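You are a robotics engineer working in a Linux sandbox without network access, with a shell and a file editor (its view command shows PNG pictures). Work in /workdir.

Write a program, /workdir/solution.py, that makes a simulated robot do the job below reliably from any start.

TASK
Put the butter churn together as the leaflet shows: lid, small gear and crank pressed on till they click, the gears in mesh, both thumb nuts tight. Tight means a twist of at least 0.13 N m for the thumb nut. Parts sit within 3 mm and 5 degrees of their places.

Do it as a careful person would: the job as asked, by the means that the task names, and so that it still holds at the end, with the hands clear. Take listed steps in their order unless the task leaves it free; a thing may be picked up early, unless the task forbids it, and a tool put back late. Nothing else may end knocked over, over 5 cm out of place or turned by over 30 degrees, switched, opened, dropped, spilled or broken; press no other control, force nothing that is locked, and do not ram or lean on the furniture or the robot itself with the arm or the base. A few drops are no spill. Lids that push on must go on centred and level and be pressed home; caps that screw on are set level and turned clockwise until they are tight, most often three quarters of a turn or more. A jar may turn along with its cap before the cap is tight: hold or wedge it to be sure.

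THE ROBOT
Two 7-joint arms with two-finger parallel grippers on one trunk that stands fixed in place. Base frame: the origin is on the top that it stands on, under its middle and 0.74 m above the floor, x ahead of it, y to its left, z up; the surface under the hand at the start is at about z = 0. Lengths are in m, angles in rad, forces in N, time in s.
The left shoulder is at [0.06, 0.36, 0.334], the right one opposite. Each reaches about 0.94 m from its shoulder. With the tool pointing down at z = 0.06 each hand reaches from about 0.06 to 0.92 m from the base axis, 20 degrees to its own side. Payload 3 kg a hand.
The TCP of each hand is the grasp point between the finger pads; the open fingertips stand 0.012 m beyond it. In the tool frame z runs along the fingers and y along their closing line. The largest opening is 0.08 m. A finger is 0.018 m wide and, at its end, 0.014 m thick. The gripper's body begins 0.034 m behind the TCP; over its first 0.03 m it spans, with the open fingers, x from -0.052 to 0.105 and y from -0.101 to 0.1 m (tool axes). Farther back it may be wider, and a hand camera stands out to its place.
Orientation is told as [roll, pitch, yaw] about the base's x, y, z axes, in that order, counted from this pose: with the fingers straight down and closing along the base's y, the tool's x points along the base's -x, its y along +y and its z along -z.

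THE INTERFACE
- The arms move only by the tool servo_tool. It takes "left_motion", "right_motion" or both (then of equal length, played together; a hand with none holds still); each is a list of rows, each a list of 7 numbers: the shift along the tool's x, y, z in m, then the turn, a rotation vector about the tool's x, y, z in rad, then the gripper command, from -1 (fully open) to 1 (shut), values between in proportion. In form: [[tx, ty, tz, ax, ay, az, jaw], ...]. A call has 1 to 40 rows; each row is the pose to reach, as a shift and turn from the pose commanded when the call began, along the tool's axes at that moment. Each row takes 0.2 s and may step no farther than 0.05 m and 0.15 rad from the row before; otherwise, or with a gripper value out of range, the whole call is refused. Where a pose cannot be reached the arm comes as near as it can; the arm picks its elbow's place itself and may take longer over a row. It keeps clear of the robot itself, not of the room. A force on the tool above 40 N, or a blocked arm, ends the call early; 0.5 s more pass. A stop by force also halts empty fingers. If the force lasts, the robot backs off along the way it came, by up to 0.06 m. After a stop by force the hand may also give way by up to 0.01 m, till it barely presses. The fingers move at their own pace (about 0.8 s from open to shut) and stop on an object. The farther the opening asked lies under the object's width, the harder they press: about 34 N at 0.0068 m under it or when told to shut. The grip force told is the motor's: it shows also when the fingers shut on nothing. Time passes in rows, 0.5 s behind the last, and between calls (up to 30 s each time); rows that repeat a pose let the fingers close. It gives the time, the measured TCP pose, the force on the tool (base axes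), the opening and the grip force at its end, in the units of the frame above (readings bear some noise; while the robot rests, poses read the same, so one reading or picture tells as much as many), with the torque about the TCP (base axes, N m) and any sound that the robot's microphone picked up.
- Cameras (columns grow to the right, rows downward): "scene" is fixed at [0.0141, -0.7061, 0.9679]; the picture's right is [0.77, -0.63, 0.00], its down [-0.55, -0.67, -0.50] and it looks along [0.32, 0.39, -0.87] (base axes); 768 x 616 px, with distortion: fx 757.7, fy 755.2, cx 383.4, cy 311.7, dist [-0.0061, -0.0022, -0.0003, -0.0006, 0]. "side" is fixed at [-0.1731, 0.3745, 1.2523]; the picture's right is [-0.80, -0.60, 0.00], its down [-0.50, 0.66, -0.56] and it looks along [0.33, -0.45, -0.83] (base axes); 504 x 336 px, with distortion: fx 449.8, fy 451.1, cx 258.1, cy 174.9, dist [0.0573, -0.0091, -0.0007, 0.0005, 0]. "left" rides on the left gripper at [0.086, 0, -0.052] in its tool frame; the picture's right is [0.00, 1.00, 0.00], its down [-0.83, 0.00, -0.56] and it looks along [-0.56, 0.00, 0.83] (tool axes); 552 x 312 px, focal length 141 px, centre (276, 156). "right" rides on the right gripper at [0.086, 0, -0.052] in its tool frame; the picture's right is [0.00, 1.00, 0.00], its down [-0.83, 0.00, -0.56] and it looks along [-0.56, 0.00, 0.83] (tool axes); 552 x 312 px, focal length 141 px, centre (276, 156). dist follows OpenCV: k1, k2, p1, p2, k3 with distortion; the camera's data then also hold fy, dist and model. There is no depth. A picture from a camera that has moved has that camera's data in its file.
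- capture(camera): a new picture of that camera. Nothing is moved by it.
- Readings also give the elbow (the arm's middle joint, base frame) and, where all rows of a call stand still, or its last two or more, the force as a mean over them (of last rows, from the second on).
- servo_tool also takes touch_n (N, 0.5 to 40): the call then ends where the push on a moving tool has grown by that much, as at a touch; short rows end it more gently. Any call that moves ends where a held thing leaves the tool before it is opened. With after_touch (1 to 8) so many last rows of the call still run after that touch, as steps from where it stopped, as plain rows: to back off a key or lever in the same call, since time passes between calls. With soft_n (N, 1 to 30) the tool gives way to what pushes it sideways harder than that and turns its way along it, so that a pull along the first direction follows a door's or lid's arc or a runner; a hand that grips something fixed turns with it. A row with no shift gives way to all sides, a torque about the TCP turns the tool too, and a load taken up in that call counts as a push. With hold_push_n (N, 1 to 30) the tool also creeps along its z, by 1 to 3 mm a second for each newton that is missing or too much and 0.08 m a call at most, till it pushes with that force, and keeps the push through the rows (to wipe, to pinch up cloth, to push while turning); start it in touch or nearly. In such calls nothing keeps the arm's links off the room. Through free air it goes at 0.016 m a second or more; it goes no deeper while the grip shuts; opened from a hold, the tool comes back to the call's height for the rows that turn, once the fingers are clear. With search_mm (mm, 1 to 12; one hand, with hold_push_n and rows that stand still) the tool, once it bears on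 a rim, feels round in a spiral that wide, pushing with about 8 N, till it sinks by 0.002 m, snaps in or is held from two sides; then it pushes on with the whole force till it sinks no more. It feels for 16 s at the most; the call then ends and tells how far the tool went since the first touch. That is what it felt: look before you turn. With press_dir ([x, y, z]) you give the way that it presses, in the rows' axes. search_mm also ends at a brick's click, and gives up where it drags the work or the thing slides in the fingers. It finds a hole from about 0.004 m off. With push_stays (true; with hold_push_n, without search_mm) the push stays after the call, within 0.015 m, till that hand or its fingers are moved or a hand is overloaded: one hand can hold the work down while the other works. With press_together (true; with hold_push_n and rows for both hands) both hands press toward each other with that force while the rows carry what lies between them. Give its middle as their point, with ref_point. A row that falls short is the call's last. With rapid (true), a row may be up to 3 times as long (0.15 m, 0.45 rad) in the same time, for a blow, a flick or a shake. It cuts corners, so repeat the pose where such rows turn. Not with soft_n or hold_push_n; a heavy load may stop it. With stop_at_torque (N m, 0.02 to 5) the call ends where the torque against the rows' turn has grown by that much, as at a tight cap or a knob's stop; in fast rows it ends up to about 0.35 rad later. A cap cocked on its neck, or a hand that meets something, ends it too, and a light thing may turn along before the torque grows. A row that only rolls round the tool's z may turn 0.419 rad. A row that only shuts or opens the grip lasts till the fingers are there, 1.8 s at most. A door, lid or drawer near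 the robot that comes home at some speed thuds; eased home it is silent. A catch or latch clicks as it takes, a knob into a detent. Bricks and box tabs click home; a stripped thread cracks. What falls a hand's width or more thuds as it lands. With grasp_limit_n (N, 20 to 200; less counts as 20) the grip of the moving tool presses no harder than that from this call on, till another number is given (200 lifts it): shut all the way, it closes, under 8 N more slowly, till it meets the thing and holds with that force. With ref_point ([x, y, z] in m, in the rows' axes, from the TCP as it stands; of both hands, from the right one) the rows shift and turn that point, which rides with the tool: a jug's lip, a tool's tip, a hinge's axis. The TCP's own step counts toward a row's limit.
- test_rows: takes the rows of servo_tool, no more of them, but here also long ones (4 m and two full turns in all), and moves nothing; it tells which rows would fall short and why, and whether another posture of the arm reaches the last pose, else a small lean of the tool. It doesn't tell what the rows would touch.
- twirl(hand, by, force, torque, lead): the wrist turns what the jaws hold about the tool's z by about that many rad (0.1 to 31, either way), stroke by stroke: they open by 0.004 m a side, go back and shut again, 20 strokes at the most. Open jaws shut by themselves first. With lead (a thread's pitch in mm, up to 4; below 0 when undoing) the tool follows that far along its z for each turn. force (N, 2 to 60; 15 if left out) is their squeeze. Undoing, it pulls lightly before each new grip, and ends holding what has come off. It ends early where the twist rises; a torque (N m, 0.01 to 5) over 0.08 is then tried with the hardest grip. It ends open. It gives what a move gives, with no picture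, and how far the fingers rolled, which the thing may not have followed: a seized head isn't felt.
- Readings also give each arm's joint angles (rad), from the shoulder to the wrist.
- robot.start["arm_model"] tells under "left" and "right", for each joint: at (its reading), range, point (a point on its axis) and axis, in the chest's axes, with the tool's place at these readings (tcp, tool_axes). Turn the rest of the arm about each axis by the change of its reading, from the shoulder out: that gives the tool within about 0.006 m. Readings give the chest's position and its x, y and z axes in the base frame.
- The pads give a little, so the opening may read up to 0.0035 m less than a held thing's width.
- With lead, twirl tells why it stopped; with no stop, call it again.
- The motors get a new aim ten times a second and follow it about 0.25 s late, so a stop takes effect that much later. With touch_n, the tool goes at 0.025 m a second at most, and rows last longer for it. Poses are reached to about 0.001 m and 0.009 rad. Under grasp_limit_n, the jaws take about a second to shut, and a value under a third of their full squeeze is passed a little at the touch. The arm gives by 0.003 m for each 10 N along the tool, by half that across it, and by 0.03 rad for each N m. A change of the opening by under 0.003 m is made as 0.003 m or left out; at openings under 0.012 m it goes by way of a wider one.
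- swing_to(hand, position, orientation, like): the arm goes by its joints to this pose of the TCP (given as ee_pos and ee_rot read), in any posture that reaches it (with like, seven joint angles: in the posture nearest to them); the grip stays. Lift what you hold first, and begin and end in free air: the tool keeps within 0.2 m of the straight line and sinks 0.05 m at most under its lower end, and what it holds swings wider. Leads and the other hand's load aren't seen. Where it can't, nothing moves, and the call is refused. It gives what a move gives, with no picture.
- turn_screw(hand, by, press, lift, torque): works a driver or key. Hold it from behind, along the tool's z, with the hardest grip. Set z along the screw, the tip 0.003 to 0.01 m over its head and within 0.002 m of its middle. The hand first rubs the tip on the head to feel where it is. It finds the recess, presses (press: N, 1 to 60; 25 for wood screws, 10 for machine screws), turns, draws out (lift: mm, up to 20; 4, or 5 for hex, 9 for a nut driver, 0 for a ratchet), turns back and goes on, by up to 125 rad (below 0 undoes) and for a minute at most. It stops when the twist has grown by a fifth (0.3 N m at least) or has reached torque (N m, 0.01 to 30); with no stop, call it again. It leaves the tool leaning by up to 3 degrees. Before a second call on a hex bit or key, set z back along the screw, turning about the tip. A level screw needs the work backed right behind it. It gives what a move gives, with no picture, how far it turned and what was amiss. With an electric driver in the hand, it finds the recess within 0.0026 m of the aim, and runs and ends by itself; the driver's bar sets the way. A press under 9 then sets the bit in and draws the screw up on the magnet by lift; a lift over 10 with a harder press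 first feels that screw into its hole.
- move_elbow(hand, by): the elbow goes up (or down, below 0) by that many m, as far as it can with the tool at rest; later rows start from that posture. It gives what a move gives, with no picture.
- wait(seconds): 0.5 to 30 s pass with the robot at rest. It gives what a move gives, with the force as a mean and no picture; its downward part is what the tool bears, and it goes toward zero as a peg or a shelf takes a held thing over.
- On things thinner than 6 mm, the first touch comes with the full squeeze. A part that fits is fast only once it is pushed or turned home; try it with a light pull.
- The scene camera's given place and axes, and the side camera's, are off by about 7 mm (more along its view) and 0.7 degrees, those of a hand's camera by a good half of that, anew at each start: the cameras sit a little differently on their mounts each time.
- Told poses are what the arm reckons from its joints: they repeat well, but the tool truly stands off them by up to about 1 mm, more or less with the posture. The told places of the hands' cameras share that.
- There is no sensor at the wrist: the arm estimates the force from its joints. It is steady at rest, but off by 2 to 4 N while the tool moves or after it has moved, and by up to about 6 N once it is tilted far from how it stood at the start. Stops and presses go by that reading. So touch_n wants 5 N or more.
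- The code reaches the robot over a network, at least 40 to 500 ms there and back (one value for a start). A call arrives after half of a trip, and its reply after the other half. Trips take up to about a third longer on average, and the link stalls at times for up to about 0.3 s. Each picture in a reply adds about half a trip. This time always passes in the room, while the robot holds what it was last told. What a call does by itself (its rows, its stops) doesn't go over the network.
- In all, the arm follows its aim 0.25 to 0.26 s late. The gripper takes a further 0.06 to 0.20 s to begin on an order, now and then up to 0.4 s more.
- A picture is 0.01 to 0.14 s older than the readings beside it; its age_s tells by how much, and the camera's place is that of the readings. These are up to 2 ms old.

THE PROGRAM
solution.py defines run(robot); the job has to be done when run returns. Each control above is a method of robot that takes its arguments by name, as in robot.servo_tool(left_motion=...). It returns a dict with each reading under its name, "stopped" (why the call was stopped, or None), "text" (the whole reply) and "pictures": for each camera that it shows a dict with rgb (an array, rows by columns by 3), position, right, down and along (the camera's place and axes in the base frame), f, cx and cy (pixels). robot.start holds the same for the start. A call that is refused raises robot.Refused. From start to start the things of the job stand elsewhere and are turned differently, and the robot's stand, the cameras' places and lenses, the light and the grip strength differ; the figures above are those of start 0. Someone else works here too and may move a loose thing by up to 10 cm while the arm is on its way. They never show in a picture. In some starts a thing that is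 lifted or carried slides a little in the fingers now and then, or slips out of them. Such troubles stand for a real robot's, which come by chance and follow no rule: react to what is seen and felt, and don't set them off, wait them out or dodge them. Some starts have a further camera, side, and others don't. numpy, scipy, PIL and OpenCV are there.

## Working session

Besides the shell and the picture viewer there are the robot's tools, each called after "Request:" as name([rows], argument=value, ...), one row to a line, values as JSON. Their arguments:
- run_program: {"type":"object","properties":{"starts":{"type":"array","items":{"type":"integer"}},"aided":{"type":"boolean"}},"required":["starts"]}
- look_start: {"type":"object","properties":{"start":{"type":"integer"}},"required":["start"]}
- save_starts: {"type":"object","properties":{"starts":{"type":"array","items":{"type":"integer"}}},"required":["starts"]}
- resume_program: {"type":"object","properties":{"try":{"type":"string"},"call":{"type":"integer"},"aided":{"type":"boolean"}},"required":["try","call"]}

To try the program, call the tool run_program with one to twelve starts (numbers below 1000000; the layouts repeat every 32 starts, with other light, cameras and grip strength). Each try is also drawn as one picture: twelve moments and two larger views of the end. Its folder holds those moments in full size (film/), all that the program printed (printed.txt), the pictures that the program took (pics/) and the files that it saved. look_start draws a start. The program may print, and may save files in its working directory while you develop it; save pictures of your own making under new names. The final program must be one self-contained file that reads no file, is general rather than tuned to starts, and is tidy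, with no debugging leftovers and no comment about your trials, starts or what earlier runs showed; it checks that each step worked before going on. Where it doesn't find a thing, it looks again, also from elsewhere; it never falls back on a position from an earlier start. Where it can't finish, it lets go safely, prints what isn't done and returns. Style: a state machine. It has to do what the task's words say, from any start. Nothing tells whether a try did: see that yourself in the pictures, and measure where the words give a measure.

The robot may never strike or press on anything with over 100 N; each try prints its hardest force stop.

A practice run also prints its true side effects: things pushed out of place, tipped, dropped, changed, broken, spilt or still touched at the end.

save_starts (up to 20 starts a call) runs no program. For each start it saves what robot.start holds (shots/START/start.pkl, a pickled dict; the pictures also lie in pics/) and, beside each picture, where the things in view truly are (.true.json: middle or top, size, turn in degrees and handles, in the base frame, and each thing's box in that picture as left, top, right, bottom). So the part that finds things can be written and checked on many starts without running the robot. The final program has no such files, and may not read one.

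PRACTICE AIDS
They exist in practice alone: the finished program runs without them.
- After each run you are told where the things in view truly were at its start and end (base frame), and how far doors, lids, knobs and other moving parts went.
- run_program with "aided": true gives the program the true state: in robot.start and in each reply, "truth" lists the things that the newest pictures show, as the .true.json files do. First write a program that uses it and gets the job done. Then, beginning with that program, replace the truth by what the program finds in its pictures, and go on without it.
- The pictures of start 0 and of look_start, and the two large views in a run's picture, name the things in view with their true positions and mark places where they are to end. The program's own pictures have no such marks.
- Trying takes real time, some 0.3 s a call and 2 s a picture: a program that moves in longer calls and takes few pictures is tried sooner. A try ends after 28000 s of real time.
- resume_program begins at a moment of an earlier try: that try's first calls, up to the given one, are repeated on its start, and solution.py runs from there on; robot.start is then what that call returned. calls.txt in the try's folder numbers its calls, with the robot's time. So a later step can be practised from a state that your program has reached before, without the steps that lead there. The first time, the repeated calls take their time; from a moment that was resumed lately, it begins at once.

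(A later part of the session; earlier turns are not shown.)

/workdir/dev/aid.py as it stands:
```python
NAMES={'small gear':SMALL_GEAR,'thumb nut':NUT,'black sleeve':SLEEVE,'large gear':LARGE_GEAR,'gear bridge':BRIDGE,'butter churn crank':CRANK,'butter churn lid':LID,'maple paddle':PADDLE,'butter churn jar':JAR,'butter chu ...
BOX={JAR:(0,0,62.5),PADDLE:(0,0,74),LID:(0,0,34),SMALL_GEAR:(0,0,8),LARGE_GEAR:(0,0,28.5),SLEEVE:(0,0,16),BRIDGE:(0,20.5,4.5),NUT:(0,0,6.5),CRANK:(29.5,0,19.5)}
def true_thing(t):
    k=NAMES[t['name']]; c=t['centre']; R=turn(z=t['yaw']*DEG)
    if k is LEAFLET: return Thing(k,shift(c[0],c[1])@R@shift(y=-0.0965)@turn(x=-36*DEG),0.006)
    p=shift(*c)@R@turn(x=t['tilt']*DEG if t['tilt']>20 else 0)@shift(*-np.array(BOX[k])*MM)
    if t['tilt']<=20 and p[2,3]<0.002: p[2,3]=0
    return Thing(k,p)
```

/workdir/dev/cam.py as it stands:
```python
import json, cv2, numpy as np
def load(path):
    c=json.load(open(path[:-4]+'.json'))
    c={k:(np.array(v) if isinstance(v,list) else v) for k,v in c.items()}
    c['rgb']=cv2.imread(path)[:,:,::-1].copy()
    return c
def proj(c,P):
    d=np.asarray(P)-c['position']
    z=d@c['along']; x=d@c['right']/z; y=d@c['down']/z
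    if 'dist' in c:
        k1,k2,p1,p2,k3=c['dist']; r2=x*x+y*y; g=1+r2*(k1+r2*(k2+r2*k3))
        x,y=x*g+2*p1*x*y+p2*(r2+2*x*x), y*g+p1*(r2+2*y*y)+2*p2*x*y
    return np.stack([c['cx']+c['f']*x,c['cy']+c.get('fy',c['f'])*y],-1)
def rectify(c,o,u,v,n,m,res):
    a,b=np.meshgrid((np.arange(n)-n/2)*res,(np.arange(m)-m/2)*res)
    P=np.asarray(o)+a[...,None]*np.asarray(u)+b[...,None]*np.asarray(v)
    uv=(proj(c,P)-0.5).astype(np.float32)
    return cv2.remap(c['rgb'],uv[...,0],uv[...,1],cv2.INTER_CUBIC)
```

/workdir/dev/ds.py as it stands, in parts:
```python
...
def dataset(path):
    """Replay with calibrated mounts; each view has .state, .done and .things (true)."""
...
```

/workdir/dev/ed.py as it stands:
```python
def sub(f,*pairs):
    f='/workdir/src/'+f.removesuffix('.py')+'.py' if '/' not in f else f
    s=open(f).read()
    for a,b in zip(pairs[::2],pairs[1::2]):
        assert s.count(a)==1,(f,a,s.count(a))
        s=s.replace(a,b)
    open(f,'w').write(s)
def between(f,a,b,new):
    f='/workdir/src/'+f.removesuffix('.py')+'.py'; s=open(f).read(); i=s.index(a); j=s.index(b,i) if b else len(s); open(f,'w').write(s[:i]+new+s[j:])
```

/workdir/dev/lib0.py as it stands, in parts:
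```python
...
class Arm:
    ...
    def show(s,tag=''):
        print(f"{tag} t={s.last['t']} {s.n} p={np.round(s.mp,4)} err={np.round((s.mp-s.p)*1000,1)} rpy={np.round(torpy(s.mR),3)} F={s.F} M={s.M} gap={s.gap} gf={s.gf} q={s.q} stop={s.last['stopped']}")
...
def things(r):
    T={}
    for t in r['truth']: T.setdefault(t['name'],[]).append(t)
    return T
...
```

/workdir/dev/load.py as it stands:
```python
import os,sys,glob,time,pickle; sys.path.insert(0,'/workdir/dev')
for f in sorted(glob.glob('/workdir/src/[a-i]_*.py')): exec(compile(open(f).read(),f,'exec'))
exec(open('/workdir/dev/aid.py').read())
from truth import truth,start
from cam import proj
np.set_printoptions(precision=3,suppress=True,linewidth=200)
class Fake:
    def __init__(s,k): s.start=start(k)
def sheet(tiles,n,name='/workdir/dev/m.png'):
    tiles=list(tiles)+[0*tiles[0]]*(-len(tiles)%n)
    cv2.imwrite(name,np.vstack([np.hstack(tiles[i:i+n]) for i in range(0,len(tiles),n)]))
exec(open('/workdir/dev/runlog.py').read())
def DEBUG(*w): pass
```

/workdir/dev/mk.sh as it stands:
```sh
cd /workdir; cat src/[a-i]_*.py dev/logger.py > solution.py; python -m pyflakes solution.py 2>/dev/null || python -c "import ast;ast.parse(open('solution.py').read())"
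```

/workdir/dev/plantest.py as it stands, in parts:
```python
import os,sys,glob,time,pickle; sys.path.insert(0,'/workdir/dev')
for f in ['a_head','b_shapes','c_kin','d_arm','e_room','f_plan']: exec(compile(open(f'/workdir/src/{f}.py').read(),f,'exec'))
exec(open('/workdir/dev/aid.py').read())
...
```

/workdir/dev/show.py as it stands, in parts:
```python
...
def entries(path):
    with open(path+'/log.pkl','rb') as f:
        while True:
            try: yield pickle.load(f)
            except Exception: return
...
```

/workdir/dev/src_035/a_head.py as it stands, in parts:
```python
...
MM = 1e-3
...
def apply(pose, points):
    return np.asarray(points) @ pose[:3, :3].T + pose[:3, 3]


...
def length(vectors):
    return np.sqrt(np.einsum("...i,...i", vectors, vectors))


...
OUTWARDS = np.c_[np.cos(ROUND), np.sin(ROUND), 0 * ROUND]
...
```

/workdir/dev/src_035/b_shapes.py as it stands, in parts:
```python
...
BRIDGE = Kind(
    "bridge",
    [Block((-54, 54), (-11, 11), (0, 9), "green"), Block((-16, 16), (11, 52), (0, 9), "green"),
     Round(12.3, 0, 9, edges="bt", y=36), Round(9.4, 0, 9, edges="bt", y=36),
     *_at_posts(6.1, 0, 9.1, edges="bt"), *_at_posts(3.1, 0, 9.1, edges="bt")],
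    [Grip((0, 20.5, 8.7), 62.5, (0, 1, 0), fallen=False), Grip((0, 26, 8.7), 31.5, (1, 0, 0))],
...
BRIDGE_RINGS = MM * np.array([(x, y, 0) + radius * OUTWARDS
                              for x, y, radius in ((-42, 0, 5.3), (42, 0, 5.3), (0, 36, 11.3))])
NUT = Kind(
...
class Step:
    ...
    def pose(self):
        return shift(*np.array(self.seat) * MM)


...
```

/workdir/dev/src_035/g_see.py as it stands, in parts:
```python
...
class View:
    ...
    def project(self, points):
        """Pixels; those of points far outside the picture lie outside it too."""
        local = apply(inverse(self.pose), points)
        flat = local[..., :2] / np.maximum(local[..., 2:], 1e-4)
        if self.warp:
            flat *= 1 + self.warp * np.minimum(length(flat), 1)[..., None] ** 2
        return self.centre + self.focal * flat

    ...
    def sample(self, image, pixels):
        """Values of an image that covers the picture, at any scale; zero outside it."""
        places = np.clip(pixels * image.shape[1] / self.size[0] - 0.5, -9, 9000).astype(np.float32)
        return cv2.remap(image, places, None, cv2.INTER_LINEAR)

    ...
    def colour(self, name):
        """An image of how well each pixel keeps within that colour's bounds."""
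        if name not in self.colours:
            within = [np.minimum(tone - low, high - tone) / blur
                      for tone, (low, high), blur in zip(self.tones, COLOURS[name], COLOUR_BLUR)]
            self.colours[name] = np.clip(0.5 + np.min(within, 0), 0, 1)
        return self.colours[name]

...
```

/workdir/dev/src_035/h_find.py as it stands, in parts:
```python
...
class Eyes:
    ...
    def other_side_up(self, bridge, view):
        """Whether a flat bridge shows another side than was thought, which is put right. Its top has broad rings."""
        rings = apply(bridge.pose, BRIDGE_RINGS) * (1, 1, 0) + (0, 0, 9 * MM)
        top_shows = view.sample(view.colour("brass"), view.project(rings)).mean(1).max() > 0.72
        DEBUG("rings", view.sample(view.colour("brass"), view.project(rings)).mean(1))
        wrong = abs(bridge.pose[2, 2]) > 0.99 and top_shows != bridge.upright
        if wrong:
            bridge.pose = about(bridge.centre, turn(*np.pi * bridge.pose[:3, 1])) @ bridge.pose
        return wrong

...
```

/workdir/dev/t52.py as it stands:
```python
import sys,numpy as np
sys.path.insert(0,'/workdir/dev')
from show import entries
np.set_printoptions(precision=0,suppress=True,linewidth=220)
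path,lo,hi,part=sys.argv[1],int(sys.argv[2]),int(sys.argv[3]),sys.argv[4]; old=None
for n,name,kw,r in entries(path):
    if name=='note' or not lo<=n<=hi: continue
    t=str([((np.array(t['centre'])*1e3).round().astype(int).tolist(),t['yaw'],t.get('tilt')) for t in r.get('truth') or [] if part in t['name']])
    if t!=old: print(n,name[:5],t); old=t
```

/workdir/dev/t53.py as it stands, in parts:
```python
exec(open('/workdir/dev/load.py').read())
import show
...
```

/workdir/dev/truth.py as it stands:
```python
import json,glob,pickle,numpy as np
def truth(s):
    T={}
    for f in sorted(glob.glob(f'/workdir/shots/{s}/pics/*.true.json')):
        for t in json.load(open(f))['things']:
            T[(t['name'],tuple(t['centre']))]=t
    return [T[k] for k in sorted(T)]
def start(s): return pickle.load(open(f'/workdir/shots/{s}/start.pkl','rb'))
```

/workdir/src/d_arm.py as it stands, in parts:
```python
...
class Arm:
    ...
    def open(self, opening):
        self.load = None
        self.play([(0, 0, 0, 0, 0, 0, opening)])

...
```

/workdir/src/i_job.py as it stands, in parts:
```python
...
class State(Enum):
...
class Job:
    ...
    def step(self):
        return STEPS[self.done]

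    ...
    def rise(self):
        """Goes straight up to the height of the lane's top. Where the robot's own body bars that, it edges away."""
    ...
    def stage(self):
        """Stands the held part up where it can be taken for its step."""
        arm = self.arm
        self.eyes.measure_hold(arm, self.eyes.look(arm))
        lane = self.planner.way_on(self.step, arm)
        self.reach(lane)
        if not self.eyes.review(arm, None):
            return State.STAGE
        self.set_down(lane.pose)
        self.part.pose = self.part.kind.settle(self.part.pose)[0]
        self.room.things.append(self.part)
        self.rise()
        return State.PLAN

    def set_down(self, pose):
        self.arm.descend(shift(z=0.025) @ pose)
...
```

```bash
cd /workdir && export OMP_NUM_THREADS=1 && for s in 2 3 13 20; do echo "== $s"; timeout 100 python dev/t52.py runs/036_start$s 0 400 bridge | awk '{print $1, $NF}' | tr -d ')]' | awk '$2!=o{printf "%s:%s ",$1,$2} {o=$2}'; echo; done; timeout 100 python dev/show.py runs/036_start20 "locate,rings,take" 30 310 | cut -c1-330 | head -40; timeout 100 python dev/show.py runs/036_start3 "locate,rings,take" 20 310 | cut -c1-500
```

```text
== 2
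40:41 41:87 42:88 46:89 47:90 61:177 62:178 64:177 65:178 66:180 86:140 87:93 88:92 91:93 92:90 107:3 108:2 110:3 111:2 112:0 
== 3
61:3 64:2 66:0 86:2 87:0 
== 13
62:51 63:87 66:86 68:90 82:153 86:154 87:[ 105:180 108:123 109:92 110:93 112:94 113:93 115:90 129:40 130:8 134:7 136:0 
== 20
37:41 38:87 41:88 42:87 43:89 44:90 57:163 60:162 61:163 62:[ 262:180 265:144 266:99 267:98 269:99 271:92 272:90 285:5 289:3 290:0 
 locate bridge [(2.0, 1.88), (1.9, 1.89)] [ 434.9 -312.3    9.1] 180; take 31.3 [-23.    0.2  17.2]; <STAGE c35 t99>
 <PLAN6 c44 t121> <PICK c44 t121> locate bridge [(1.42, 1.3)] [ 473.4 -174.4   11.1] 90; locate bridge [(1.42, 1.3), (0.65, 0.74)] [ 473.5 -174.1   11.1] 90; take 32.0 [ 3.1  0.1 35.5]; <STAGE c55 t145>
 <PLAN6 c63 t169> <PICK c63 t169> locate bridge [(1.33, 1.21)] [ 486.  -151.9    0. ] 0; locate bridge [(1.21, 1.09)] [ 485.6 -152.3    0. ] 0; rings [0.06 0.01 0.16];
 <PLAN6 c70 t188> <PICK c70 t188> locate bridge [(1.24, 1.12), (1.12, 1.12)] [ 483.9 -154.     9.1] 180; locate bridge [(1.2, 1.08), (1.08, 1.08)] [ 484.  -153.5    9.1] 180; rings [0.82 0.48 0.59];
 <PLAN6 c80 t216> <PICK c80 t216> locate bridge [(1.36, 1.24)] [ 485.6 -152.1    0. ] 0; locate bridge [(1.3, 1.18)] [ 485.5 -152.5    0. ] 0; rings [0.06 0.1  0.15];
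 <PLAN6 c90 t243> <PICK c90 t243> locate bridge [(1.18, 1.06), (1.06, 1.06)] [ 484.  -154.4    9.1] 180; locate bridge [(1.2, 1.08), (1.08, 1.08)] [ 483.6 -153.5    9.1] 180; rings [0.76 0.68 0.64];
 <PLAN6 c100 t272> <PICK c100 t272> locate bridge [(1.27, 1.15)] [ 486.7 -152.2    0. ] 0; locate bridge [(1.32, 1.2)] [ 485.5 -152.1    0. ] 0; rings [0.09 0.02 0.14];
 <PLAN6 c110 t298> <PICK c110 t298> locate bridge [(1.18, 1.06), (1.06, 1.06)] [ 484.  -154.2    9.1] 180; locate bridge [(1.21, 1.09), (1.1, 1.1)] [ 483.9 -153.7    9.1] 180; rings [0.85 0.65 0.68];
 <PLAN6 c120 t325> <PICK c120 t325> locate bridge [(1.3, 1.18)] [ 486.1 -151.8    0. ] 0; locate bridge [(1.29, 1.17)] [ 485.6 -152.2    0. ] 0; rings [0.25 0.01 0.16];
 <PLAN6 c130 t351> <PICK c130 t351> locate bridge [(1.18, 1.06), (1.06, 1.06)] [ 483.6 -154.1    9.1] 180; locate bridge [(1.18, 1.06), (1.06, 1.06)] [ 483.5 -153.7    9.1] 180; rings [0.78 0.56 0.66];
 <PLAN6 c140 t380> <PICK c140 t380> locate bridge [(1.25, 1.13)] [ 485.3 -152.3    0. ] 0; locate bridge [(1.31, 1.19)] [ 485.7 -152.4    0. ] 0; rings [0.07 0.15 0.12];
 <PLAN6 c150 t408> <PICK c150 t408> locate bridge [(1.19, 1.07), (1.07, 1.07)] [ 483.6 -154.     9.1] 180; locate bridge [(1.14, 1.02), (1.02, 1.02)] [ 484.  -153.7    9.1] 180; rings [0.91 0.6  0.7 ];
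 <PLAN6 c160 t436> <PICK c160 t436> locate bridge [(1.34, 1.22), (1.22, 1.22)] [ 485.6 -152.3    0. ] 0; locate bridge [(1.3, 1.18)] [ 485.4 -152.4    0. ] 0; rings [0.07 0.08 0.09];
 <PLAN6 c170 t463> <PICK c170 t463> locate bridge [(1.15, 1.03), (1.03, 1.03)] [ 483.8 -154.     9.1] 180; locate bridge [(1.22, 1.1), (1.1, 1.1)] [ 484.2 -153.4    9.1] 180; rings [0.91 0.68 0.64];
 <PLAN6 c180 t491> <PICK c180 t491> locate bridge [(1.27, 1.15)] [ 486.3 -152.8    0. ] 0; locate bridge [(1.29, 1.17)] [ 485.3 -152.2    0. ] 0; rings [0.01 0.08 0.09];
 <PLAN6 c190 t518> <PICK c190 t518> locate bridge [(1.19, 1.07), (1.07, 1.07)] [ 483.7 -154.     9.1] 180; locate bridge [(1.18, 1.06), (1.06, 1.06)] [ 483.9 -153.5    9.1] 180; rings [0.66 0.89 0.64];
 <PLAN6 c200 t546> <PICK c200 t546> locate bridge [(1.28, 1.16)] [ 485.8 -152.3    0. ] 0; locate bridge [(1.28, 1.16)] [ 485.5 -152.7    0. ] 0; rings [0.25 0.01 0.1 ];
 <PLAN6 c210 t572> <PICK c210 t572> locate bridge [(1.14, 1.02), (1.03, 1.03)] [ 484.1 -154.     9.1] 180; locate bridge [(1.21, 1.09), (1.09, 1.09)] [ 483.9 -153.8    9.1] 180; rings [0.87 0.7  0.65];
 <PLAN6 c220 t600> <PICK c220 t600> locate bridge [(1.33, 1.21)] [ 485.7 -152.     0. ] 0; locate bridge [(1.27, 1.15)] [ 485.5 -152.4    0. ] 0; rings [0.13 0.02 0.11];
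 <PLAN6 c230 t626> <PICK c230 t626> locate bridge [(1.25, 1.13), (1.13, 1.13)] [ 483.7 -153.9    9.1] 180; locate bridge [(1.22, 1.1), (1.11, 1.11)] [ 483.8 -153.6    9.1] 180; rings [0.91 0.76 0.59];
 <PLAN6 c240 t655> <PICK c240 t655> locate bridge [(1.3, 1.18)] [ 485.1 -152.4    0. ] 0; locate bridge [(1.28, 1.16)] [ 485.5 -152.6    0. ] 0; rings [0.06 0.03 0.12];
 <PLAN6 c250 t680> <PICK c250 t680> locate bridge [(1.14, 1.02), (1.02, 1.02)] [ 483.8 -154.5    9.1] 180; locate bridge [(1.18, 1.06), (1.08, 1.08)] [ 484.  -153.3    9.1] 180; rings [0.55 0.69 0.64]; take 31.3 [-22.7  -0.1  17.9]; <STAGE c263 t713>
 <PLAN6 c272 t737> <PICK c272 t737> locate bridge [(1.12, 1.0)] [ 591.8 -444.3   11.3] 90; locate bridge [(1.12, 1.0)] [ 590.3 -444.7   11.3] 90; rings [0. 0. 0.]; take 31.4 [-22.6   0.   28.5]; <STAGE c283 t762>
 <PLAN6 c291 t788> <PICK c291 t788> locate bridge [(1.55, 1.43)] [ 605.5 -448.     0. ] 0; locate bridge [(1.51, 1.39)] [ 605.3 -447.3    0. ] 0; rings [1. 1. 1.]; take 62.4 [ -0.3 -20.5  13.3]; <AIM c303 t815>

 <PLAN6 c30 t56> <PICK c30 t56> locate bridge [(1.82, 1.7), (1.69, 1.69)] [ 300.3 -310.7    9.1] 180; locate bridge [(1.93, 1.81), (1.82, 1.82)] [ 299.4 -311.     9.1] 180; take 31.1 [-26.4  -0.1   5. ]; <STAGE c41 t111>
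 <PLAN6 c49 t135> <PICK c49 t135> locate bridge [(1.99, 1.87), (1.87, 1.87)] [434.1 -89.6   9.1] 180; locate bridge [(1.9, 1.78), (1.79, 1.79)] [433.  -89.3   9.1] 180; take 31.1 [-22.8  -0.   17.4]; <STAGE c59 t160>
 <PLAN6 c67 t182> <PICK c67 t182> locate bridge [(1.9, 1.78), (1.77, 1.77)] [434.6 -84.1   9.1] 180; locate bridge [(0.56, 0.44), (1.68, 1.68)] [ 441.6 -138.8    0. ] 0;
 <PLAN6 c73 t200> <PICK c73 t200> locate bridge [(1.93, 1.69)] [ 442.8 -139.4    0. ] 0; locate bridge [(1.82, 1.58)] [ 442.2 -139.     0. ] 0; take 31.1 [-25.3   0.   14.2]; <AIM c84 t223>
```

```bash
cd /workdir && export OMP_NUM_THREADS=1 && cat dev/t39.py | cut -c1-250; for r in 036_start2 036_start13 035_start227 035_start249; do timeout 100 python dev/show.py runs/$r "rings" | grep -o "rings [^;]*" | tr '\n' ' '; echo; done; timeout 100 python dev/show.py runs/036_start3 "hold,calls" 58 66 | cut -c1-220; sed -n '1,110p' src/g_see.py
```

```text
exec(open('/workdir/dev/ds.py').read())
tiles=[]
for path in sys.argv[1].split(','):
  R=dataset(glob.glob('runs/'+path+'*')[0])
  for v in R.views:
    b=[t for t in v.truth or [] if t['name']=='gear bridge']
    if b and v.done==6 and v.state in('PICK','AIM') :
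        c=np.array(b[0]['centre']); d=length(c-v.pose[:3,3])
        if d<0.19:
            half=int(0.062/d*141)+4
            im=overlay(v,[],c,half,6); im=cv2.resize(im,(330,330),interpolation=cv2.INTER_AREA); cv2.putText(im,f"{v.n} {v.state} t{b[0]['tilt']:.0f}",(3,14),0,0.5,(255,255,255),1); tiles.append(im)
sheet(tiles[:15],5)
rings [0.07 0.34 0.23] rings [0.24 0.03 0.43] rings [0. 0. 0.] rings [1. 1. 1.] 
rings [0.51 0.12 0.26] rings [0.06 0.22 0.23] rings [0.57 0.67 0.  ] rings [1.   1.   0.27] 
rings [1. 1. 1.] 
rings [1. 1. 1.] 

  58 servo l 1 {} p=[460.8 -89.2  16.4] r=[   0.1  -22.6 -179.8] F=[-0.9  1.7  0.6] Mz=0.05 g=31.1 
  59 servo l 6 {} p=[459.6 -89.  254.4] r=[   0.1  -22.5 -179.8] F=[ 0.5  0.9 -1. ] Mz=0.04 g=31.1  <STAGE c59 t160> hold 1.44 1.55 [ 0.5 -0.   0. ] [-0.9  0.2  1. ] [ 0.  0. -0.];
  61 swing l 0 {} p=[460.1 -89.7 250.2] r=[  0.1 -25.3 164.9] F=[-0.3  2.7 -1.8] Mz=0.09 g=31.1 
  62 servo l 1 {} p=[459.6 -91.  249.8] r=[  0.1 -25.3 165. ] F=[-0.2  2.9 -0.9] Mz=0.10 g=31.1  hold 1.35 1.47 [-0.  -0.1  0. ] [-1.5  0.1  1.1] [ 0.  0. -0.];
  64 servo l 11 {'touch_n': 12} p=[462.3 -89.4  42.7] r=[ -0.4 -24.7 165.2] F=[ 0.7  1.8 -1.7] Mz=0.22 g=31.1 
  65 servo l 19 {'touch_n': 6} p=[461.3 -90.9  17.3] r=[  0.1 -25.1 165. ] F=[-0.2  1.5 -0.5] Mz=-0.01 g=31.1 stopped in row 16 (left hand): the force on the to
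  66 servo l 1 {} p=[460.1 -90.7  17.3] r=[  0.1 -25.1 165. ] F=[ 0.6  2.  -1.2] Mz=0.02 g=44.1 


# ---------------------------------------------------------------- pictures

# Bounds on warmth, greenness and lightness.
COLOURS = {"table": [(-1, 0.16), (-0.05, 0.05), (-0.8, 1)], "glass": [(-0.2, 0.4), (0.027, 0.14), (-0.8, 1)],
           "pale": [(0.18, 0.7), (-0.08, 0.05), (-0.5, 2)], "steel": [(0.14, 0.7), (-0.1, 0.05), (-1.2, 2)],
           "wood": [(0.55, 1.4), (-0.01, 0.14), (-1.2, 2)], "brass": [(0.7, 4), (0.03, 1), (-2, 2)],
           "red": [(0.5, 4), (-2, -0.2), (-2, 1)], "green": [(0, 0.8), (0.07, 1), (-1.6, 0.1)],
           "black": [(-1, 0.6), (-0.12, 0.08), (-5, -1)], "table or shadow": [(-1, 0.22), (-1, 1), (-1.3, 1)]}
COLOUR_BLUR = (0.1, 0.03, 0.2)
COLOUR_AXES = np.array([[0.3, 0.45, 0.25], [0.8, 0, -0.8], [-0.6, 1.2, -0.6]])


class View:
    """A picture and the pose of its camera: x to the right, y down, z along its view."""

    def __init__(self, picture, room, arm=None):
        self.rgb, self.arm = picture["rgb"], arm
        self.colours = {}
        self.bodies = room.fixtures + [each.body(each.posture, each.gap) for each in room.arms]
        self.size = np.array(self.rgb.shape[1::-1])
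        self.focal = np.array([picture["f"], picture.get("fy", picture["f"])])
        self.centre = np.array([picture["cx"], picture["cy"]])
        self.warp = picture.get("dist", [0.0])[0]
        self.told = shift(*picture["position"])
        self.told[:3, :3] = np.array([picture["right"], picture["down"], picture["along"]]).T
        if arm:
            self.tool, self.gap, self.seat = arm.pose, arm.gap, inverse(arm.pose) @ self.told
            self.load = [Thing(arm.load.kind, arm.pose @ arm.hold)] if arm.load else []
            self.bodies += self.load

    @property
    def pose(self):
        """A hand's camera sits a little off its told place; the arm knows by how much."""
        return self.tool @ self.arm.mount @ self.seat if self.arm else self.told

    def project(self, points):
        """Pixels; those of points far outside the picture lie outside it too."""
        local = apply(inverse(self.pose), points)
        flat = local[..., :2] / np.maximum(local[..., 2:], 1e-4)
        if self.warp:
            flat *= 1 + self.warp * np.minimum(length(flat), 1)[..., None] ** 2
        return self.centre + self.focal * flat

    def rays(self, pixels):
        return unit(np.c_[(pixels - self.centre) / self.focal, np.ones(len(pixels))] @ self.pose[:3, :3].T)

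    def shows(self, pixels, border=2):
        return np.all((pixels > border) & (pixels < self.size - border), -1)

    def sample(self, image, pixels):
        """Values of an image that covers the picture, at any scale; zero outside it."""
        places = np.clip(pixels * image.shape[1] / self.size[0] - 0.5, -9, 9000).astype(np.float32)
        return cv2.remap(image, places, None, cv2.INTER_LINEAR)

    def covered(self, things):
        """A small image that is one where the things show, or nearly."""
        rays = self.rays(grid(*(np.arange(1.5, side, 3) for side in self.size[::-1]))[:, ::-1])
        hit = np.zeros(len(rays), bool)
        for thing in things:
            hit |= np.isfinite(thing.kind.hit(thing.pose, self.pose[:3, 3], rays))
        return cv2.dilate(hit.reshape(round(self.size[1] / 3), -1).astype(np.float32), np.ones((3, 3)))

    @cached_property
    def free(self):
        """A small image that is one where the robot does not show."""
        return 1 - self.covered(self.bodies)

    def colour(self, name):
        """An image of how well each pixel keeps within that colour's bounds."""
        if name not in self.colours:
            within = [np.minimum(tone - low, high - tone) / blur
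                      for tone, (low, high), blur in zip(self.tones, COLOURS[name], COLOUR_BLUR)]
            self.colours[name] = np.clip(0.5 + np.min(within, 0), 0, 1)
        return self.colours[name]

    def evidence(self, name, pixels):
        """One where that colour shows, and minus one where the bare table does."""
        colour = self.sample(self.colour(name), pixels)
        return colour - (1 - colour) * (1 if name == "table" else self.sample(self.colour("table"), pixels))

    @cached_property
    def slopes(self):
        """The products xx, xy and yy of the colours' gradients, at twice the picture's size."""
        mixed = cv2.transform(self.rgb.astype(np.float32), COLOUR_AXES)
        large = cv2.GaussianBlur(cv2.resize(mixed, None, fx=2, fy=2, interpolation=cv2.INTER_CUBIC), (0, 0), 0.9)
        x, y = (cv2.Sobel(large, cv2.CV_32F, *order, scale=0.25) for order in ((1, 0), (0, 1)))
        return np.dstack([(x * x).sum(2), (x * y).sum(2), (y * y).sum(2)])

    @cached_property
    def tones(self):
        """Warmth, greenness and lightness, as logarithms and counted from the table's, which is the coldest colour."""
        red, green, blue = np.log(cv2.GaussianBlur(self.rgb.astype(np.float32), (0, 0), 0.6) + 8).transpose(2, 0, 1)
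        tones = np.dstack([red - blue, green - (red + blue) / 2, (red + green + blue) / 3])
        free = cv2.resize(self.free, tuple(self.size)) > 0.9
        lit = tones[free & (tones[..., 2] > np.log(60)) & (self.rgb.max(2) < 250)]
        return cv2.split(tones - np.median(lit[lit[:, 0] < np.percentile(lit[:, 0], 8) + 0.12], 0))


# ---------------------------------------------------------------- fitting a model's edges to pictures

class Edges:
    """Points on a model's edges, each with its direction, in a view. The model may move about a pivot."""

    def __init__(self, view, lines, pivot, weight=1.0):
        pixels = view.project(lines[:, :3])
        lines, pixels = lines[view.shows(pixels)], pixels[view.shows(pixels)]
        self.view, self.pivot = view, pivot
        self.points = apply(inverse(pivot), lines[:, :3])
```

```bash
cd /workdir && export OMP_NUM_THREADS=1 && cat > dev/t54.py <<'E'
exec(open('/workdir/dev/load.py').read())
import show
tiles=[]
for path in ['036_start20','036_start2','036_start13','035_start227']:
    pic=None; k=0
    for n,name,kw,r in show.entries('runs/'+path):
        if name=='capture': pic=n,list(r['pictures'].values())[0],r.get('truth')
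        if name=='note' and r[1]=='locate': pose=r[4]
        if name=='note' and r[1]=='rings' and abs(pose[2,2])>0.9:
            k+=1
            if path.endswith('20') and 2<k<20: continue
            m,p,T=pic; im=cv2.imdecode(p['rgb'],1)[...,::-1]; R=np.array([p['right'],p['down'],p['along']]); l=R@(apply(pose,BRIDGE.middle)-p['position']); u=l[:2]/l[2]*p['f']+(p['cx'],p['cy'])
            crop=cv2.getRectSubPix(np.ascontiguousarray(im),(150,110),tuple(map(float,u))); crop=cv2.resize(crop,(420,308),interpolation=cv2.INTER_CUBIC)
            cv2.putText(crop,f"{path[9:]} {m} t{[t['tilt'] for t in T if 'bridge' in t['name']][0]:.0f} {r[2].round(2)}",(3,16),0,0.55,(0,0,255),2); tiles.append(crop)
sheet(tiles,3)
E
timeout 200 python dev/t54.py
```

```text
Traceback (most recent call last):
  File "/workdir/dev/t54.py", line 14, in <module>
    cv2.putText(crop,f"{path[9:]} {m} t{[t['tilt'] for t in T if 'bridge' in t['name']][0]:.0f} {r[2].round(2)}",(3,16),0,0.55,(0,0,255),2); tiles.append(crop)
                                        ~~~~~~~~~~~~~~~~~~~~~~~~~~~~~~~~~~~~~~~~~~~~~~~^^^
IndexError: list index out of range
```

```bash
cd /workdir && export OMP_NUM_THREADS=1 && sed -i "s/ t{\[t\['tilt'\] for t in T if 'bridge' in t\['name'\]\]\[0\]:.0f}/ t{[t['tilt'] for t in T if 'bridge' in t['name']]}/" dev/t54.py && timeout 200 python dev/t54.py
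```

```text
(no output)
```

View /workdir/dev/m.png

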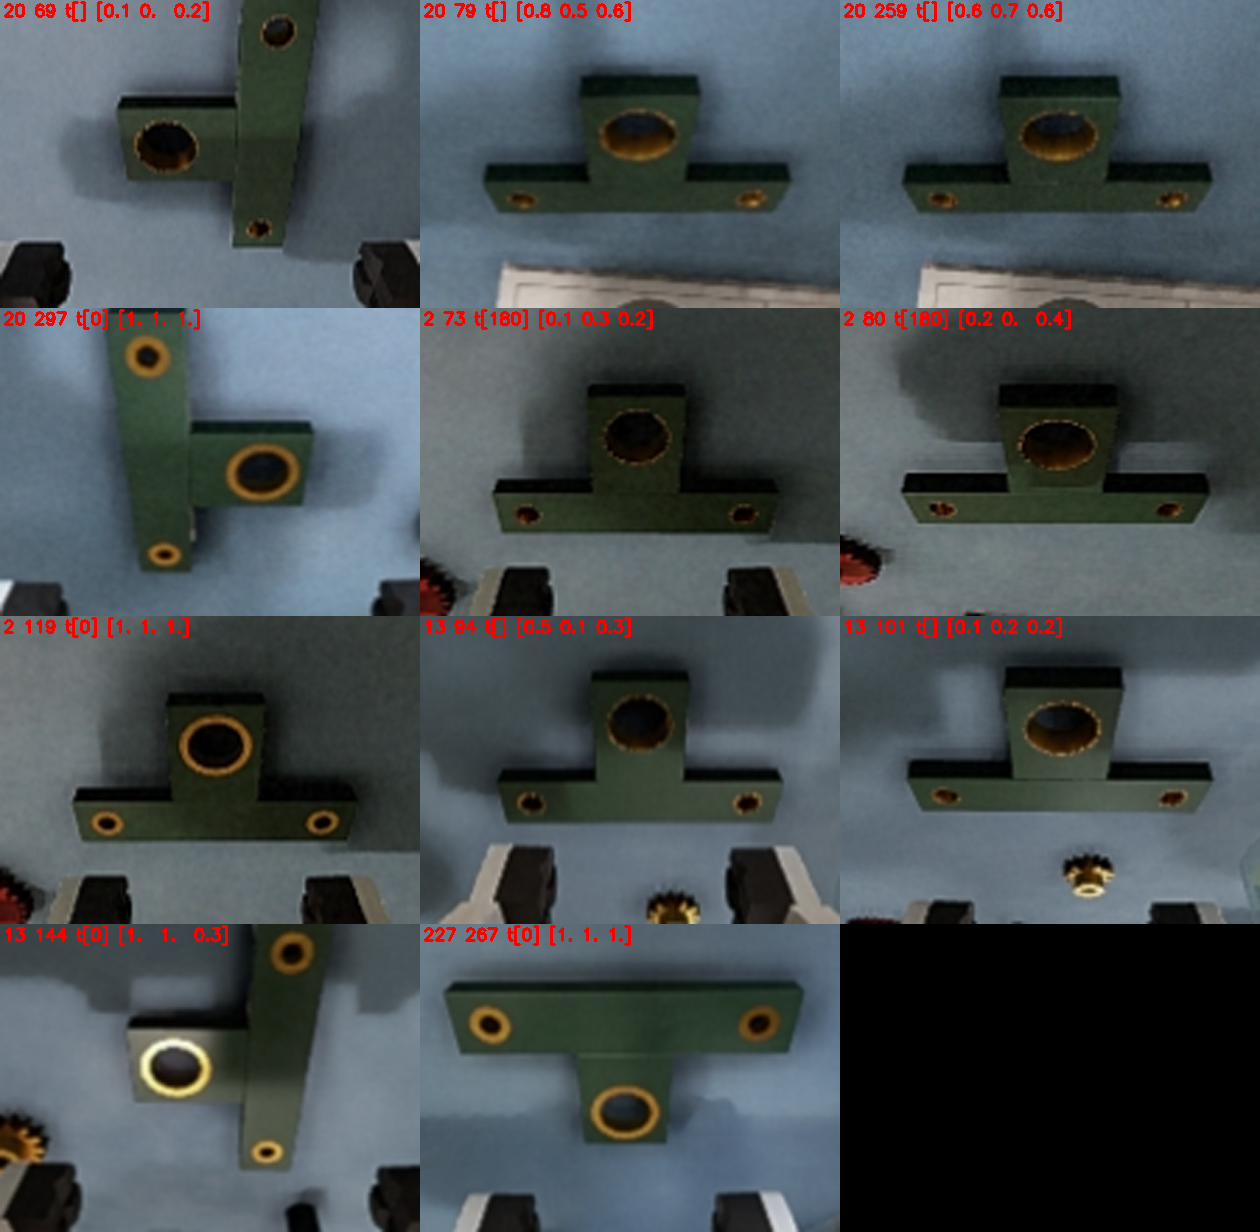

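```bash
cd /workdir && export OMP_NUM_THREADS=1 && cat dev/ds.py | cut -c1-260 | head -40
```

```text
exec(open('/workdir/dev/load.py').read())
import show
def dataset(path):
    """Replay with calibrated mounts; each view has .state, .done and .things (true)."""
    R=Replay(path); notes=[(e[0],e[3]) for e in R.log if e[1]=='note']
    ms=[w for n,w in notes if w[1]=='mounts']
    if not ms:
        job=Job(Tape(path)); job.start(); job.survey(); ms=[(0,0,[a.mount for a in job.room.arms])]
    for a,m in zip(R.arms,ms[0][2]): a.mount=m
    for v in R.views:
        v.state,v.done=[w[2:4] for n,w in notes if w[1]=='state' and n<v.n][-1]; v.things=[true_thing(t) for t in v.truth or []]; v.load=[]
    return R
def overlay(v,things,centre,half=60,z=5):
    c=np.clip(v.project(centre),half,v.size-half).astype(int)-half
    im=cv2.resize(v.rgb[c[1]:c[1]+2*half,c[0]:c[0]+2*half,::-1],None,fx=z,fy=z,interpolation=cv2.INTER_CUBIC)
    for t in things:
        for p in (v.project(outline(v,t,[o for o in things if o is not t])[:,:3])-c)*z: cv2.circle(im,(int(p[0]),int(p[1])),1,(255,0,255),-1)
    return im
def why(room,arm,q,opening=None):
    c,r=arm.chain.spheres(q,hand_spheres(opening) if opening else arm.carried()); c=c[0]; other=room.other(arm); out=[]
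    for k,(n,o) in enumerate(room.walls()): d=o-c@n-r; out.append((d.min(),f'wall{k}',d.argmin()))
    d=c[:,2]-r-room.floor; d[:15]=9; out.append((d.min(),'floor',d.argmin()))
    for th,name in [(t,t.kind.name) for t in room.things]+list(zip(room.fixtures,('mast','pedL','pedR')))+[(other.body(other.parked,0.08) if opening else other.body(other.posture,other.gap),'other')]:
        d=th.kind.distance(th.pose,c)-r-th.margin
        if th.pose is arm.chain.foot: d[:15]=9
        out.append((d.min(),name,d.argmin()))
    return [(float(round(a*1e3,1)),b,int(c)) for a,b,c in sorted(out)[:3]]
```

```bash
cd /workdir && export OMP_NUM_THREADS=1 && cat > dev/t55.py <<'E'
exec(open('/workdir/dev/ds.py').read())
np.set_printoptions(precision=2,suppress=True,linewidth=220)
out=[]
for path in sorted(sum([glob.glob('runs/'+p+'*') for p in sys.argv[1].split(',')],[])):
    if not os.path.exists(path+'/log.pkl'): continue
    R=dataset(path); V={v.n:v for v in R.views}; tl=0
    for n,name,kw,r in R.log:
        if name!='note':
            tl=([t['tilt'] for t in r.get('truth') or [] if 'bridge' in t['name']] or [tl])[0]; continue
        if r[1]=='locate' and r[2]=='bridge' and n in V and V[n].state=='PICK' and abs(r[4][2,2])>0.99:
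            v=V[n]
            if length(v.pose[:3,3]-r[4][:3,3])>0.21: continue
            S=[]
            for a,b in((5.3,11.3),(5.8,11.8)):
                rings=MM*np.array([(x,y,0)+q*OUTWARDS for x,y,q in((-42,0,a),(42,0,a),(0,36,b))])
                S.append(v.sample(v.colour('brass'),v.project(apply(r[4],rings)*(1,1,0)+(0,0,9*MM))))
            out.append((path[5:],n,tl>90,[f(s) for s in S for f in(lambda s:s.mean(1).max(),lambda s:np.percentile(s,20,axis=1).max(),lambda s:np.median(s.mean(1)))]))
    del R,V
for flag in(False,True):
    M=np.array([o[3] for o in out if o[2]==flag]); print(flag,len(M)); print(np.percentile(M,[0,10,50,90,100],axis=0))
print([(o[0],o[1],np.round(o[3],2).tolist()) for o in out if not o[2] and o[3][1]<0.9])
E
timeout 570 python dev/t55.py 028,029,034,035,036
```

```text
False 40
[[0.98 1.   0.75 0.95 0.9  0.64]
 [1.   1.   0.97 0.99 0.99 0.91]
 [1.   1.   1.   1.   1.   1.  ]
 [1.   1.   1.   1.   1.   1.  ]
 [1.   1.   1.   1.   1.   1.  ]]
True 24
[[0.09 0.   0.06 0.01 0.   0.  ]
 [0.13 0.   0.08 0.02 0.   0.01]
 [0.38 0.03 0.24 0.37 0.03 0.11]
 [0.9  0.81 0.69 0.73 0.54 0.53]
 [0.91 0.96 0.76 0.81 0.71 0.57]]
[]
```

```bash
cd /workdir && export OMP_NUM_THREADS=1 && python - <<'E'
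exec(open('/workdir/dev/ed.py').read())
sub('b_shapes','((-42, 0, 5.3), (42, 0, 5.3), (0, 36, 11.3))','((-42, 0, 5.8), (42, 0, 5.8), (0, 36, 11.8))')
sub('h_find','.mean(1).max() > 0.72','.mean(1).max() > 0.88')
sub('i_job','''        """Stands the held part up where it can be taken for its step."""
''','''        """Stands the held part up where it can be taken for its step. The pick that led here is not made twice."""
''')
sub('i_job','''        self.room.things.append(self.part)
        self.rise()
        return State.PLAN
''','''        self.room.things.append(self.part)
        self.room.barred.append(self.choice.lane)
        self.rise()
        return State.PLAN
''')
E
bash dev/mk.sh
```

```text
(no output)
```

Request:
run_program(starts=[230,236,250,252,253,237], aided=true)

```text
start 230: the program ran to its end; ended at 1568 s after 736 calls; force stops 0; side effects: none; picture: runs/037_start230/film.png
truly, at the start (base frame, m): butter churn jar middle [0.178, -0.098, 0.063], turned -36.0 degrees; maple paddle middle [0.426, 0.084, 0.074], turned 94.0 degrees; large gear middle [0.451, -0.06, 0.029], turned 93.0 degrees; gear bridge middle [0.195, -0.265, 0.005], turned -65.0 degrees; black sleeve middle [0.469, 0.34, 0.016], turned 43.0 degrees; black sleeve middle [0.152, 0.188, 0.016], turned 152.0 degrees; butter churn lid middle [0.404, -0.244, 0.034], turned 127.0 degrees; small gear middle [0.516, 0.254, 0.008], turned 149.0 degrees; thumb nut middle [0.273, -0.379, 0.007], turned 134.0 degrees; thumb nut middle [0.291, -0.47, 0.007], turned 121.0 degrees; butter churn crank middle [0.485, -0.433, 0.012], turned 143.0 degrees; butter churn leaflet middle [0.648, -0.047, 0.133], turned -90.0 degrees
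truly, at the end (base frame, m): butter churn jar middle [0.217, -0.118, 0.063], turned -73.0 degrees; maple paddle middle [0.217, -0.118, 0.082], turned -1.0 degrees; large gear middle [0.231, -0.151, 0.171], turned 23.0 degrees; gear bridge middle [0.225, -0.137, 0.166], turned -155.0 degrees; black sleeve middle [0.179, -0.136, 0.146], turned -106.0 degrees; black sleeve middle [0.255, -0.1, 0.146], turned -175.0 degrees; butter churn lid middle [0.216, -0.118, 0.151], turned -155.0 degrees; small gear middle [0.217, -0.118, 0.151], turned 41.0 degrees; thumb nut middle [0.254, -0.1, 0.178], turned 122.0 degrees; thumb nut middle [0.178, -0.136, 0.178], turned 93.0 degrees; butter churn crank middle [0.221, -0.179, 0.208], turned -110.0 degrees
The butter churn is put together.
[calls 736 sim 1568 real 2511 cpu 261]

start 236: the program ran to its end; ended at 2332 s after 950 calls; force stops 0; side effects: none; picture: runs/037_start236/film.png
truly, at the start (base frame, m): butter churn jar middle [0.397, 0.008, 0.063], turned -100.0 degrees; maple paddle middle [0.389, 0.42, 0.074], turned 13.0 degrees; large gear middle [0.416, 0.169, 0.029], turned 64.0 degrees; gear bridge middle [0.309, -0.171, 0.005], turned -86.0 degrees; black sleeve middle [0.494, -0.011, 0.016], turned -102.0 degrees; black sleeve middle [0.219, 0.093, 0.016], turned 57.0 degrees; butter churn lid middle [0.432, -0.156, 0.034], turned 96.0 degrees; small gear middle [0.279, 0.026, 0.008], turned 156.0 degrees; thumb nut middle [0.298, -0.286, 0.007], turned -154.0 degrees; thumb nut middle [0.398, -0.332, 0.007], turned 60.0 degrees; butter churn crank middle [0.162, -0.063, 0.012], turned 157.0 degrees; butter churn leaflet middle [0.629, 0.085, 0.133], turned -89.0 degrees
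truly, at the end (base frame, m): butter churn jar middle [0.384, 0.019, 0.063], turned -100.0 degrees; maple paddle middle [0.384, 0.019, 0.082], turned 1.0 degrees; large gear middle [0.416, 0.169, 0.029], turned 64.0 degrees; gear bridge middle [0.309, -0.171, 0.005], turned -86.0 degrees; black sleeve middle [0.494, -0.011, 0.016], turned -102.0 degrees; black sleeve middle [0.219, 0.093, 0.016], turned 57.0 degrees; butter churn lid middle [0.384, 0.019, 0.151], turned 91.0 degrees; small gear middle [0.572, 0.303, 0.011], turned 117.0 degrees; thumb nut middle [0.298, -0.286, 0.007], turned -154.0 degrees; thumb nut middle [0.398, -0.332, 0.007], turned 60.0 degrees; butter churn crank middle [0.162, -0.063, 0.012], turned 157.0 degrees
pick: the small gear is no longer held as it was taken
stage: the small gear is no longer held as it was taken
plan: no arm can take the small gear
plan: no arm can take the small gear
pick: the left hand did not get down
pick: the small gear is not to be seen where it was
pick: the small gear is not to be seen where it was
pick: the left hand did not get down
pick: the small gear is not to be seen where it was
plan: no arm can take the small gear
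plan: no arm can take the small gear
plan: no arm can take the small gear
plan: no arm can take the small gear
Not done: small gear, large gear, sleeve, sleeve, bridge, thumb nut, thumb nut, crank
[calls 950 sim 2332 real 2851 cpu 941]

start 250: the program ran to its end; ended at 1543 s after 873 calls; force stops 0; side effects: none; picture: runs/037_start250/film.png
truly, at the start (base frame, m): butter churn jar middle [0.161, -0.215, 0.063], turned 157.0 degrees; maple paddle middle [0.442, -0.173, 0.074], turned 56.0 degrees; large gear middle [0.096, 0.036, 0.029], turned 20.0 degrees; gear bridge middle [0.448, -0.34, 0.005], turned -52.0 degrees; black sleeve middle [0.064, -0.109, 0.016], turned 43.0 degrees; black sleeve middle [0.235, 0.102, 0.016], turned 151.0 degrees; butter churn lid middle [0.641, -0.516, 0.034], turned 130.0 degrees; small gear middle [0.282, 0.001, 0.008], turned 1.0 degrees; thumb nut middle [0.294, -0.319, 0.007], turned 179.0 degrees; thumb nut middle [0.537, -0.293, 0.007], turned -83.0 degrees; butter churn crank middle [0.747, -0.357, 0.012], turned -164.0 degrees; butter churn leaflet middle [0.651, -0.037, 0.133], turned -44.0 degrees
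truly, at the end (base frame, m): butter churn jar middle [0.149, -0.225, 0.063], turned 137.0 degrees; maple paddle middle [0.148, -0.225, 0.082], turned -16.0 degrees; large gear middle [0.179, -0.207, 0.171], turned -43.0 degrees; gear bridge middle [0.166, -0.215, 0.167], turned -58.0 degrees; black sleeve middle [0.126, -0.19, 0.146], turned -88.0 degrees; black sleeve middle [0.17, -0.261, 0.146], turned 47.0 degrees; butter churn lid middle [0.149, -0.225, 0.151], turned -58.0 degrees; small gear middle [0.148, -0.225, 0.151], turned 48.0 degrees; thumb nut middle [0.127, -0.189, 0.178], turned -111.0 degrees; thumb nut middle [0.171, -0.261, 0.178], turned -106.0 degrees; butter churn crank middle [0.181, -0.236, 0.208], turned -88.0 degrees
The butter churn is put together.
[calls 873 sim 1543 real 2606 cpu 278]

start 252: the program ran to its end; ended at 1911 s after 808 calls; force stops 0; side effects: none; picture: runs/037_start252/film.png
truly, at the start (base frame, m): butter churn jar middle [0.237, -0.006, 0.063], turned -173.0 degrees; maple paddle middle [0.312, 0.494, 0.074], turned 115.0 degrees; large gear middle [0.494, 0.283, 0.029], turned 149.0 degrees; gear bridge middle [0.21, -0.154, 0.005], turned -66.0 degrees; black sleeve middle [0.488, 0.05, 0.016], turned -161.0 degrees; black sleeve middle [0.102, 0.024, 0.016], turned -124.0 degrees; butter churn lid middle [0.406, -0.167, 0.034], turned -61.0 degrees; small gear middle [0.379, 0.205, 0.008], turned 114.0 degrees; thumb nut middle [0.298, -0.294, 0.007], turned 51.0 degrees; thumb nut middle [0.23, -0.285, 0.007], turned 145.0 degrees; butter churn crank middle [0.376, 0.013, 0.012], turned 56.0 degrees; butter churn leaflet middle [0.643, -0.007, 0.133], turned -89.0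 degrees
truly, at the end (base frame, m): butter churn jar middle [0.267, -0.013, 0.063], turned -175.0 degrees; maple paddle middle [0.267, -0.013, 0.082], turned 17.0 degrees; large gear middle [0.303, -0.019, 0.171], turned 127.0 degrees; gear bridge middle [0.287, -0.016, 0.166], turned -98.0 degrees; black sleeve middle [0.261, -0.056, 0.146], turned 138.0 degrees; black sleeve middle [0.272, 0.028, 0.146], turned -56.0 degrees; butter churn lid middle [0.267, -0.014, 0.151], turned -97.0 degrees; small gear middle [0.267, -0.013, 0.151], turned 95.0 degrees; thumb nut middle [0.261, -0.055, 0.178], turned -71.0 degrees; thumb nut middle [0.272, 0.028, 0.178], turned 166.0 degrees; butter churn crank middle [0.33, -0.03, 0.208], turned -22.0 degrees
pick: the lid is no longer held as it was taken
pick: the lid is no longer held as it was taken
stage: the sleeve is no longer held as it was taken
The butter churn is put together.
[calls 807 sim 1911 real 2571 cpu 406]

start 253: the program ran to its end; ended at 1637 s after 713 calls; force stops 0; side effects: none; picture: runs/037_start253/film.png
truly, at the start (base frame, m): butter churn jar middle [0.244, -0.298, 0.063], turned 122.0 degrees; maple paddle middle [0.4, -0.138, 0.074], turned -46.0 degrees; large gear middle [0.213, -0.146, 0.029], turned 43.0 degrees; gear bridge middle [0.43, -0.33, 0.005], turned -55.0 degrees; black sleeve middle [0.117, -0.088, 0.016], turned -4.0 degrees; black sleeve middle [0.068, 0.112, 0.016], turned -101.0 degrees; butter churn lid middle [0.54, -0.218, 0.034], turned -86.0 degrees; small gear middle [0.292, -0.049, 0.008], turned -95.0 degrees; thumb nut middle [0.363, -0.259, 0.007], turned -90.0 degrees; thumb nut middle [0.643, -0.309, 0.007], turned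 5.0 degrees; butter churn crank middle [0.782, -0.42, 0.012], turned -141.0 degrees; butter churn leaflet middle [0.608, 0.012, 0.133], turned -44.0 degrees
truly, at the end (base frame, m): butter churn jar middle [0.261, -0.298, 0.063], turned 106.0 degrees; maple paddle middle [0.262, -0.298, 0.082], turned -46.0 degrees; large gear middle [0.298, -0.294, 0.171], turned 44.0 degrees; gear bridge middle [0.282, -0.296, 0.166], turned -83.0 degrees; black sleeve middle [0.267, -0.34, 0.146], turned -74.0 degrees; black sleeve middle [0.256, -0.257, 0.146], turned 157.0 degrees; butter churn lid middle [0.262, -0.298, 0.151], turned -83.0 degrees; small gear middle [0.262, -0.298, 0.151], turned -83.0 degrees; thumb nut middle [0.256, -0.257, 0.178], turned 18.0 degrees; thumb nut middle [0.267, -0.34, 0.178], turned -27.0 degrees; butter churn crank middle [0.316, -0.318, 0.208], turned -53.0 degrees
The butter churn is put together.
[calls 713 sim 1637 real 2285 cpu 237]

start 237: the program ran to its end; ended at 1475 s after 733 calls; force stops 0; side effects: none; picture: runs/037_start237/film.png
truly, at the start (base frame, m): butter churn jar middle [0.279, -0.194, 0.063], turned -134.0 degrees; maple paddle middle [0.472, -0.155, 0.074], turned -134.0 degrees; large gear middle [0.123, 0.1, 0.029], turned 139.0 degrees; gear bridge middle [0.494, -0.375, 0.005], turned -43.0 degrees; black sleeve middle [0.128, -0.014, 0.016], turned 88.0 degrees; black sleeve middle [0.364, -0.143, 0.016], turned -51.0 degrees; butter churn lid middle [0.602, -0.283, 0.034], turned 122.0 degrees; small gear middle [0.253, -0.059, 0.008], turned 38.0 degrees; thumb nut middle [0.25, -0.311, 0.007], turned -165.0 degrees; thumb nut middle [0.645, -0.421, 0.007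], turned -89.0 degrees; butter churn crank middle [0.74, -0.346, 0.012], turned -21.0 degrees; butter churn leaflet middle [0.575, 0.039, 0.133], turned -45.0 degrees
truly, at the end (base frame, m): butter churn jar middle [0.284, -0.181, 0.063], turned -137.0 degrees; maple paddle middle [0.285, -0.181, 0.082], turned -154.0 degrees; large gear middle [0.254, -0.2, 0.171], turned 130.0 degrees; gear bridge middle [0.267, -0.191, 0.167], turned 122.0 degrees; black sleeve middle [0.263, -0.146, 0.146], turned 98.0 degrees; black sleeve middle [0.307, -0.217, 0.146], turned -143.0 degrees; butter churn lid middle [0.284, -0.181, 0.151], turned 122.0 degrees; small gear middle [0.285, -0.181, 0.151], turned -3.0 degrees; thumb nut middle [0.306, -0.217, 0.178], turned -156.0 degrees; thumb nut middle [0.262, -0.146, 0.178], turned -53.0 degrees; butter churn crank middle [0.274, -0.22, 0.209], turned -43.0 degrees
The butter churn is put together.
[calls 733 sim 1475 real 2190 cpu 241]
```

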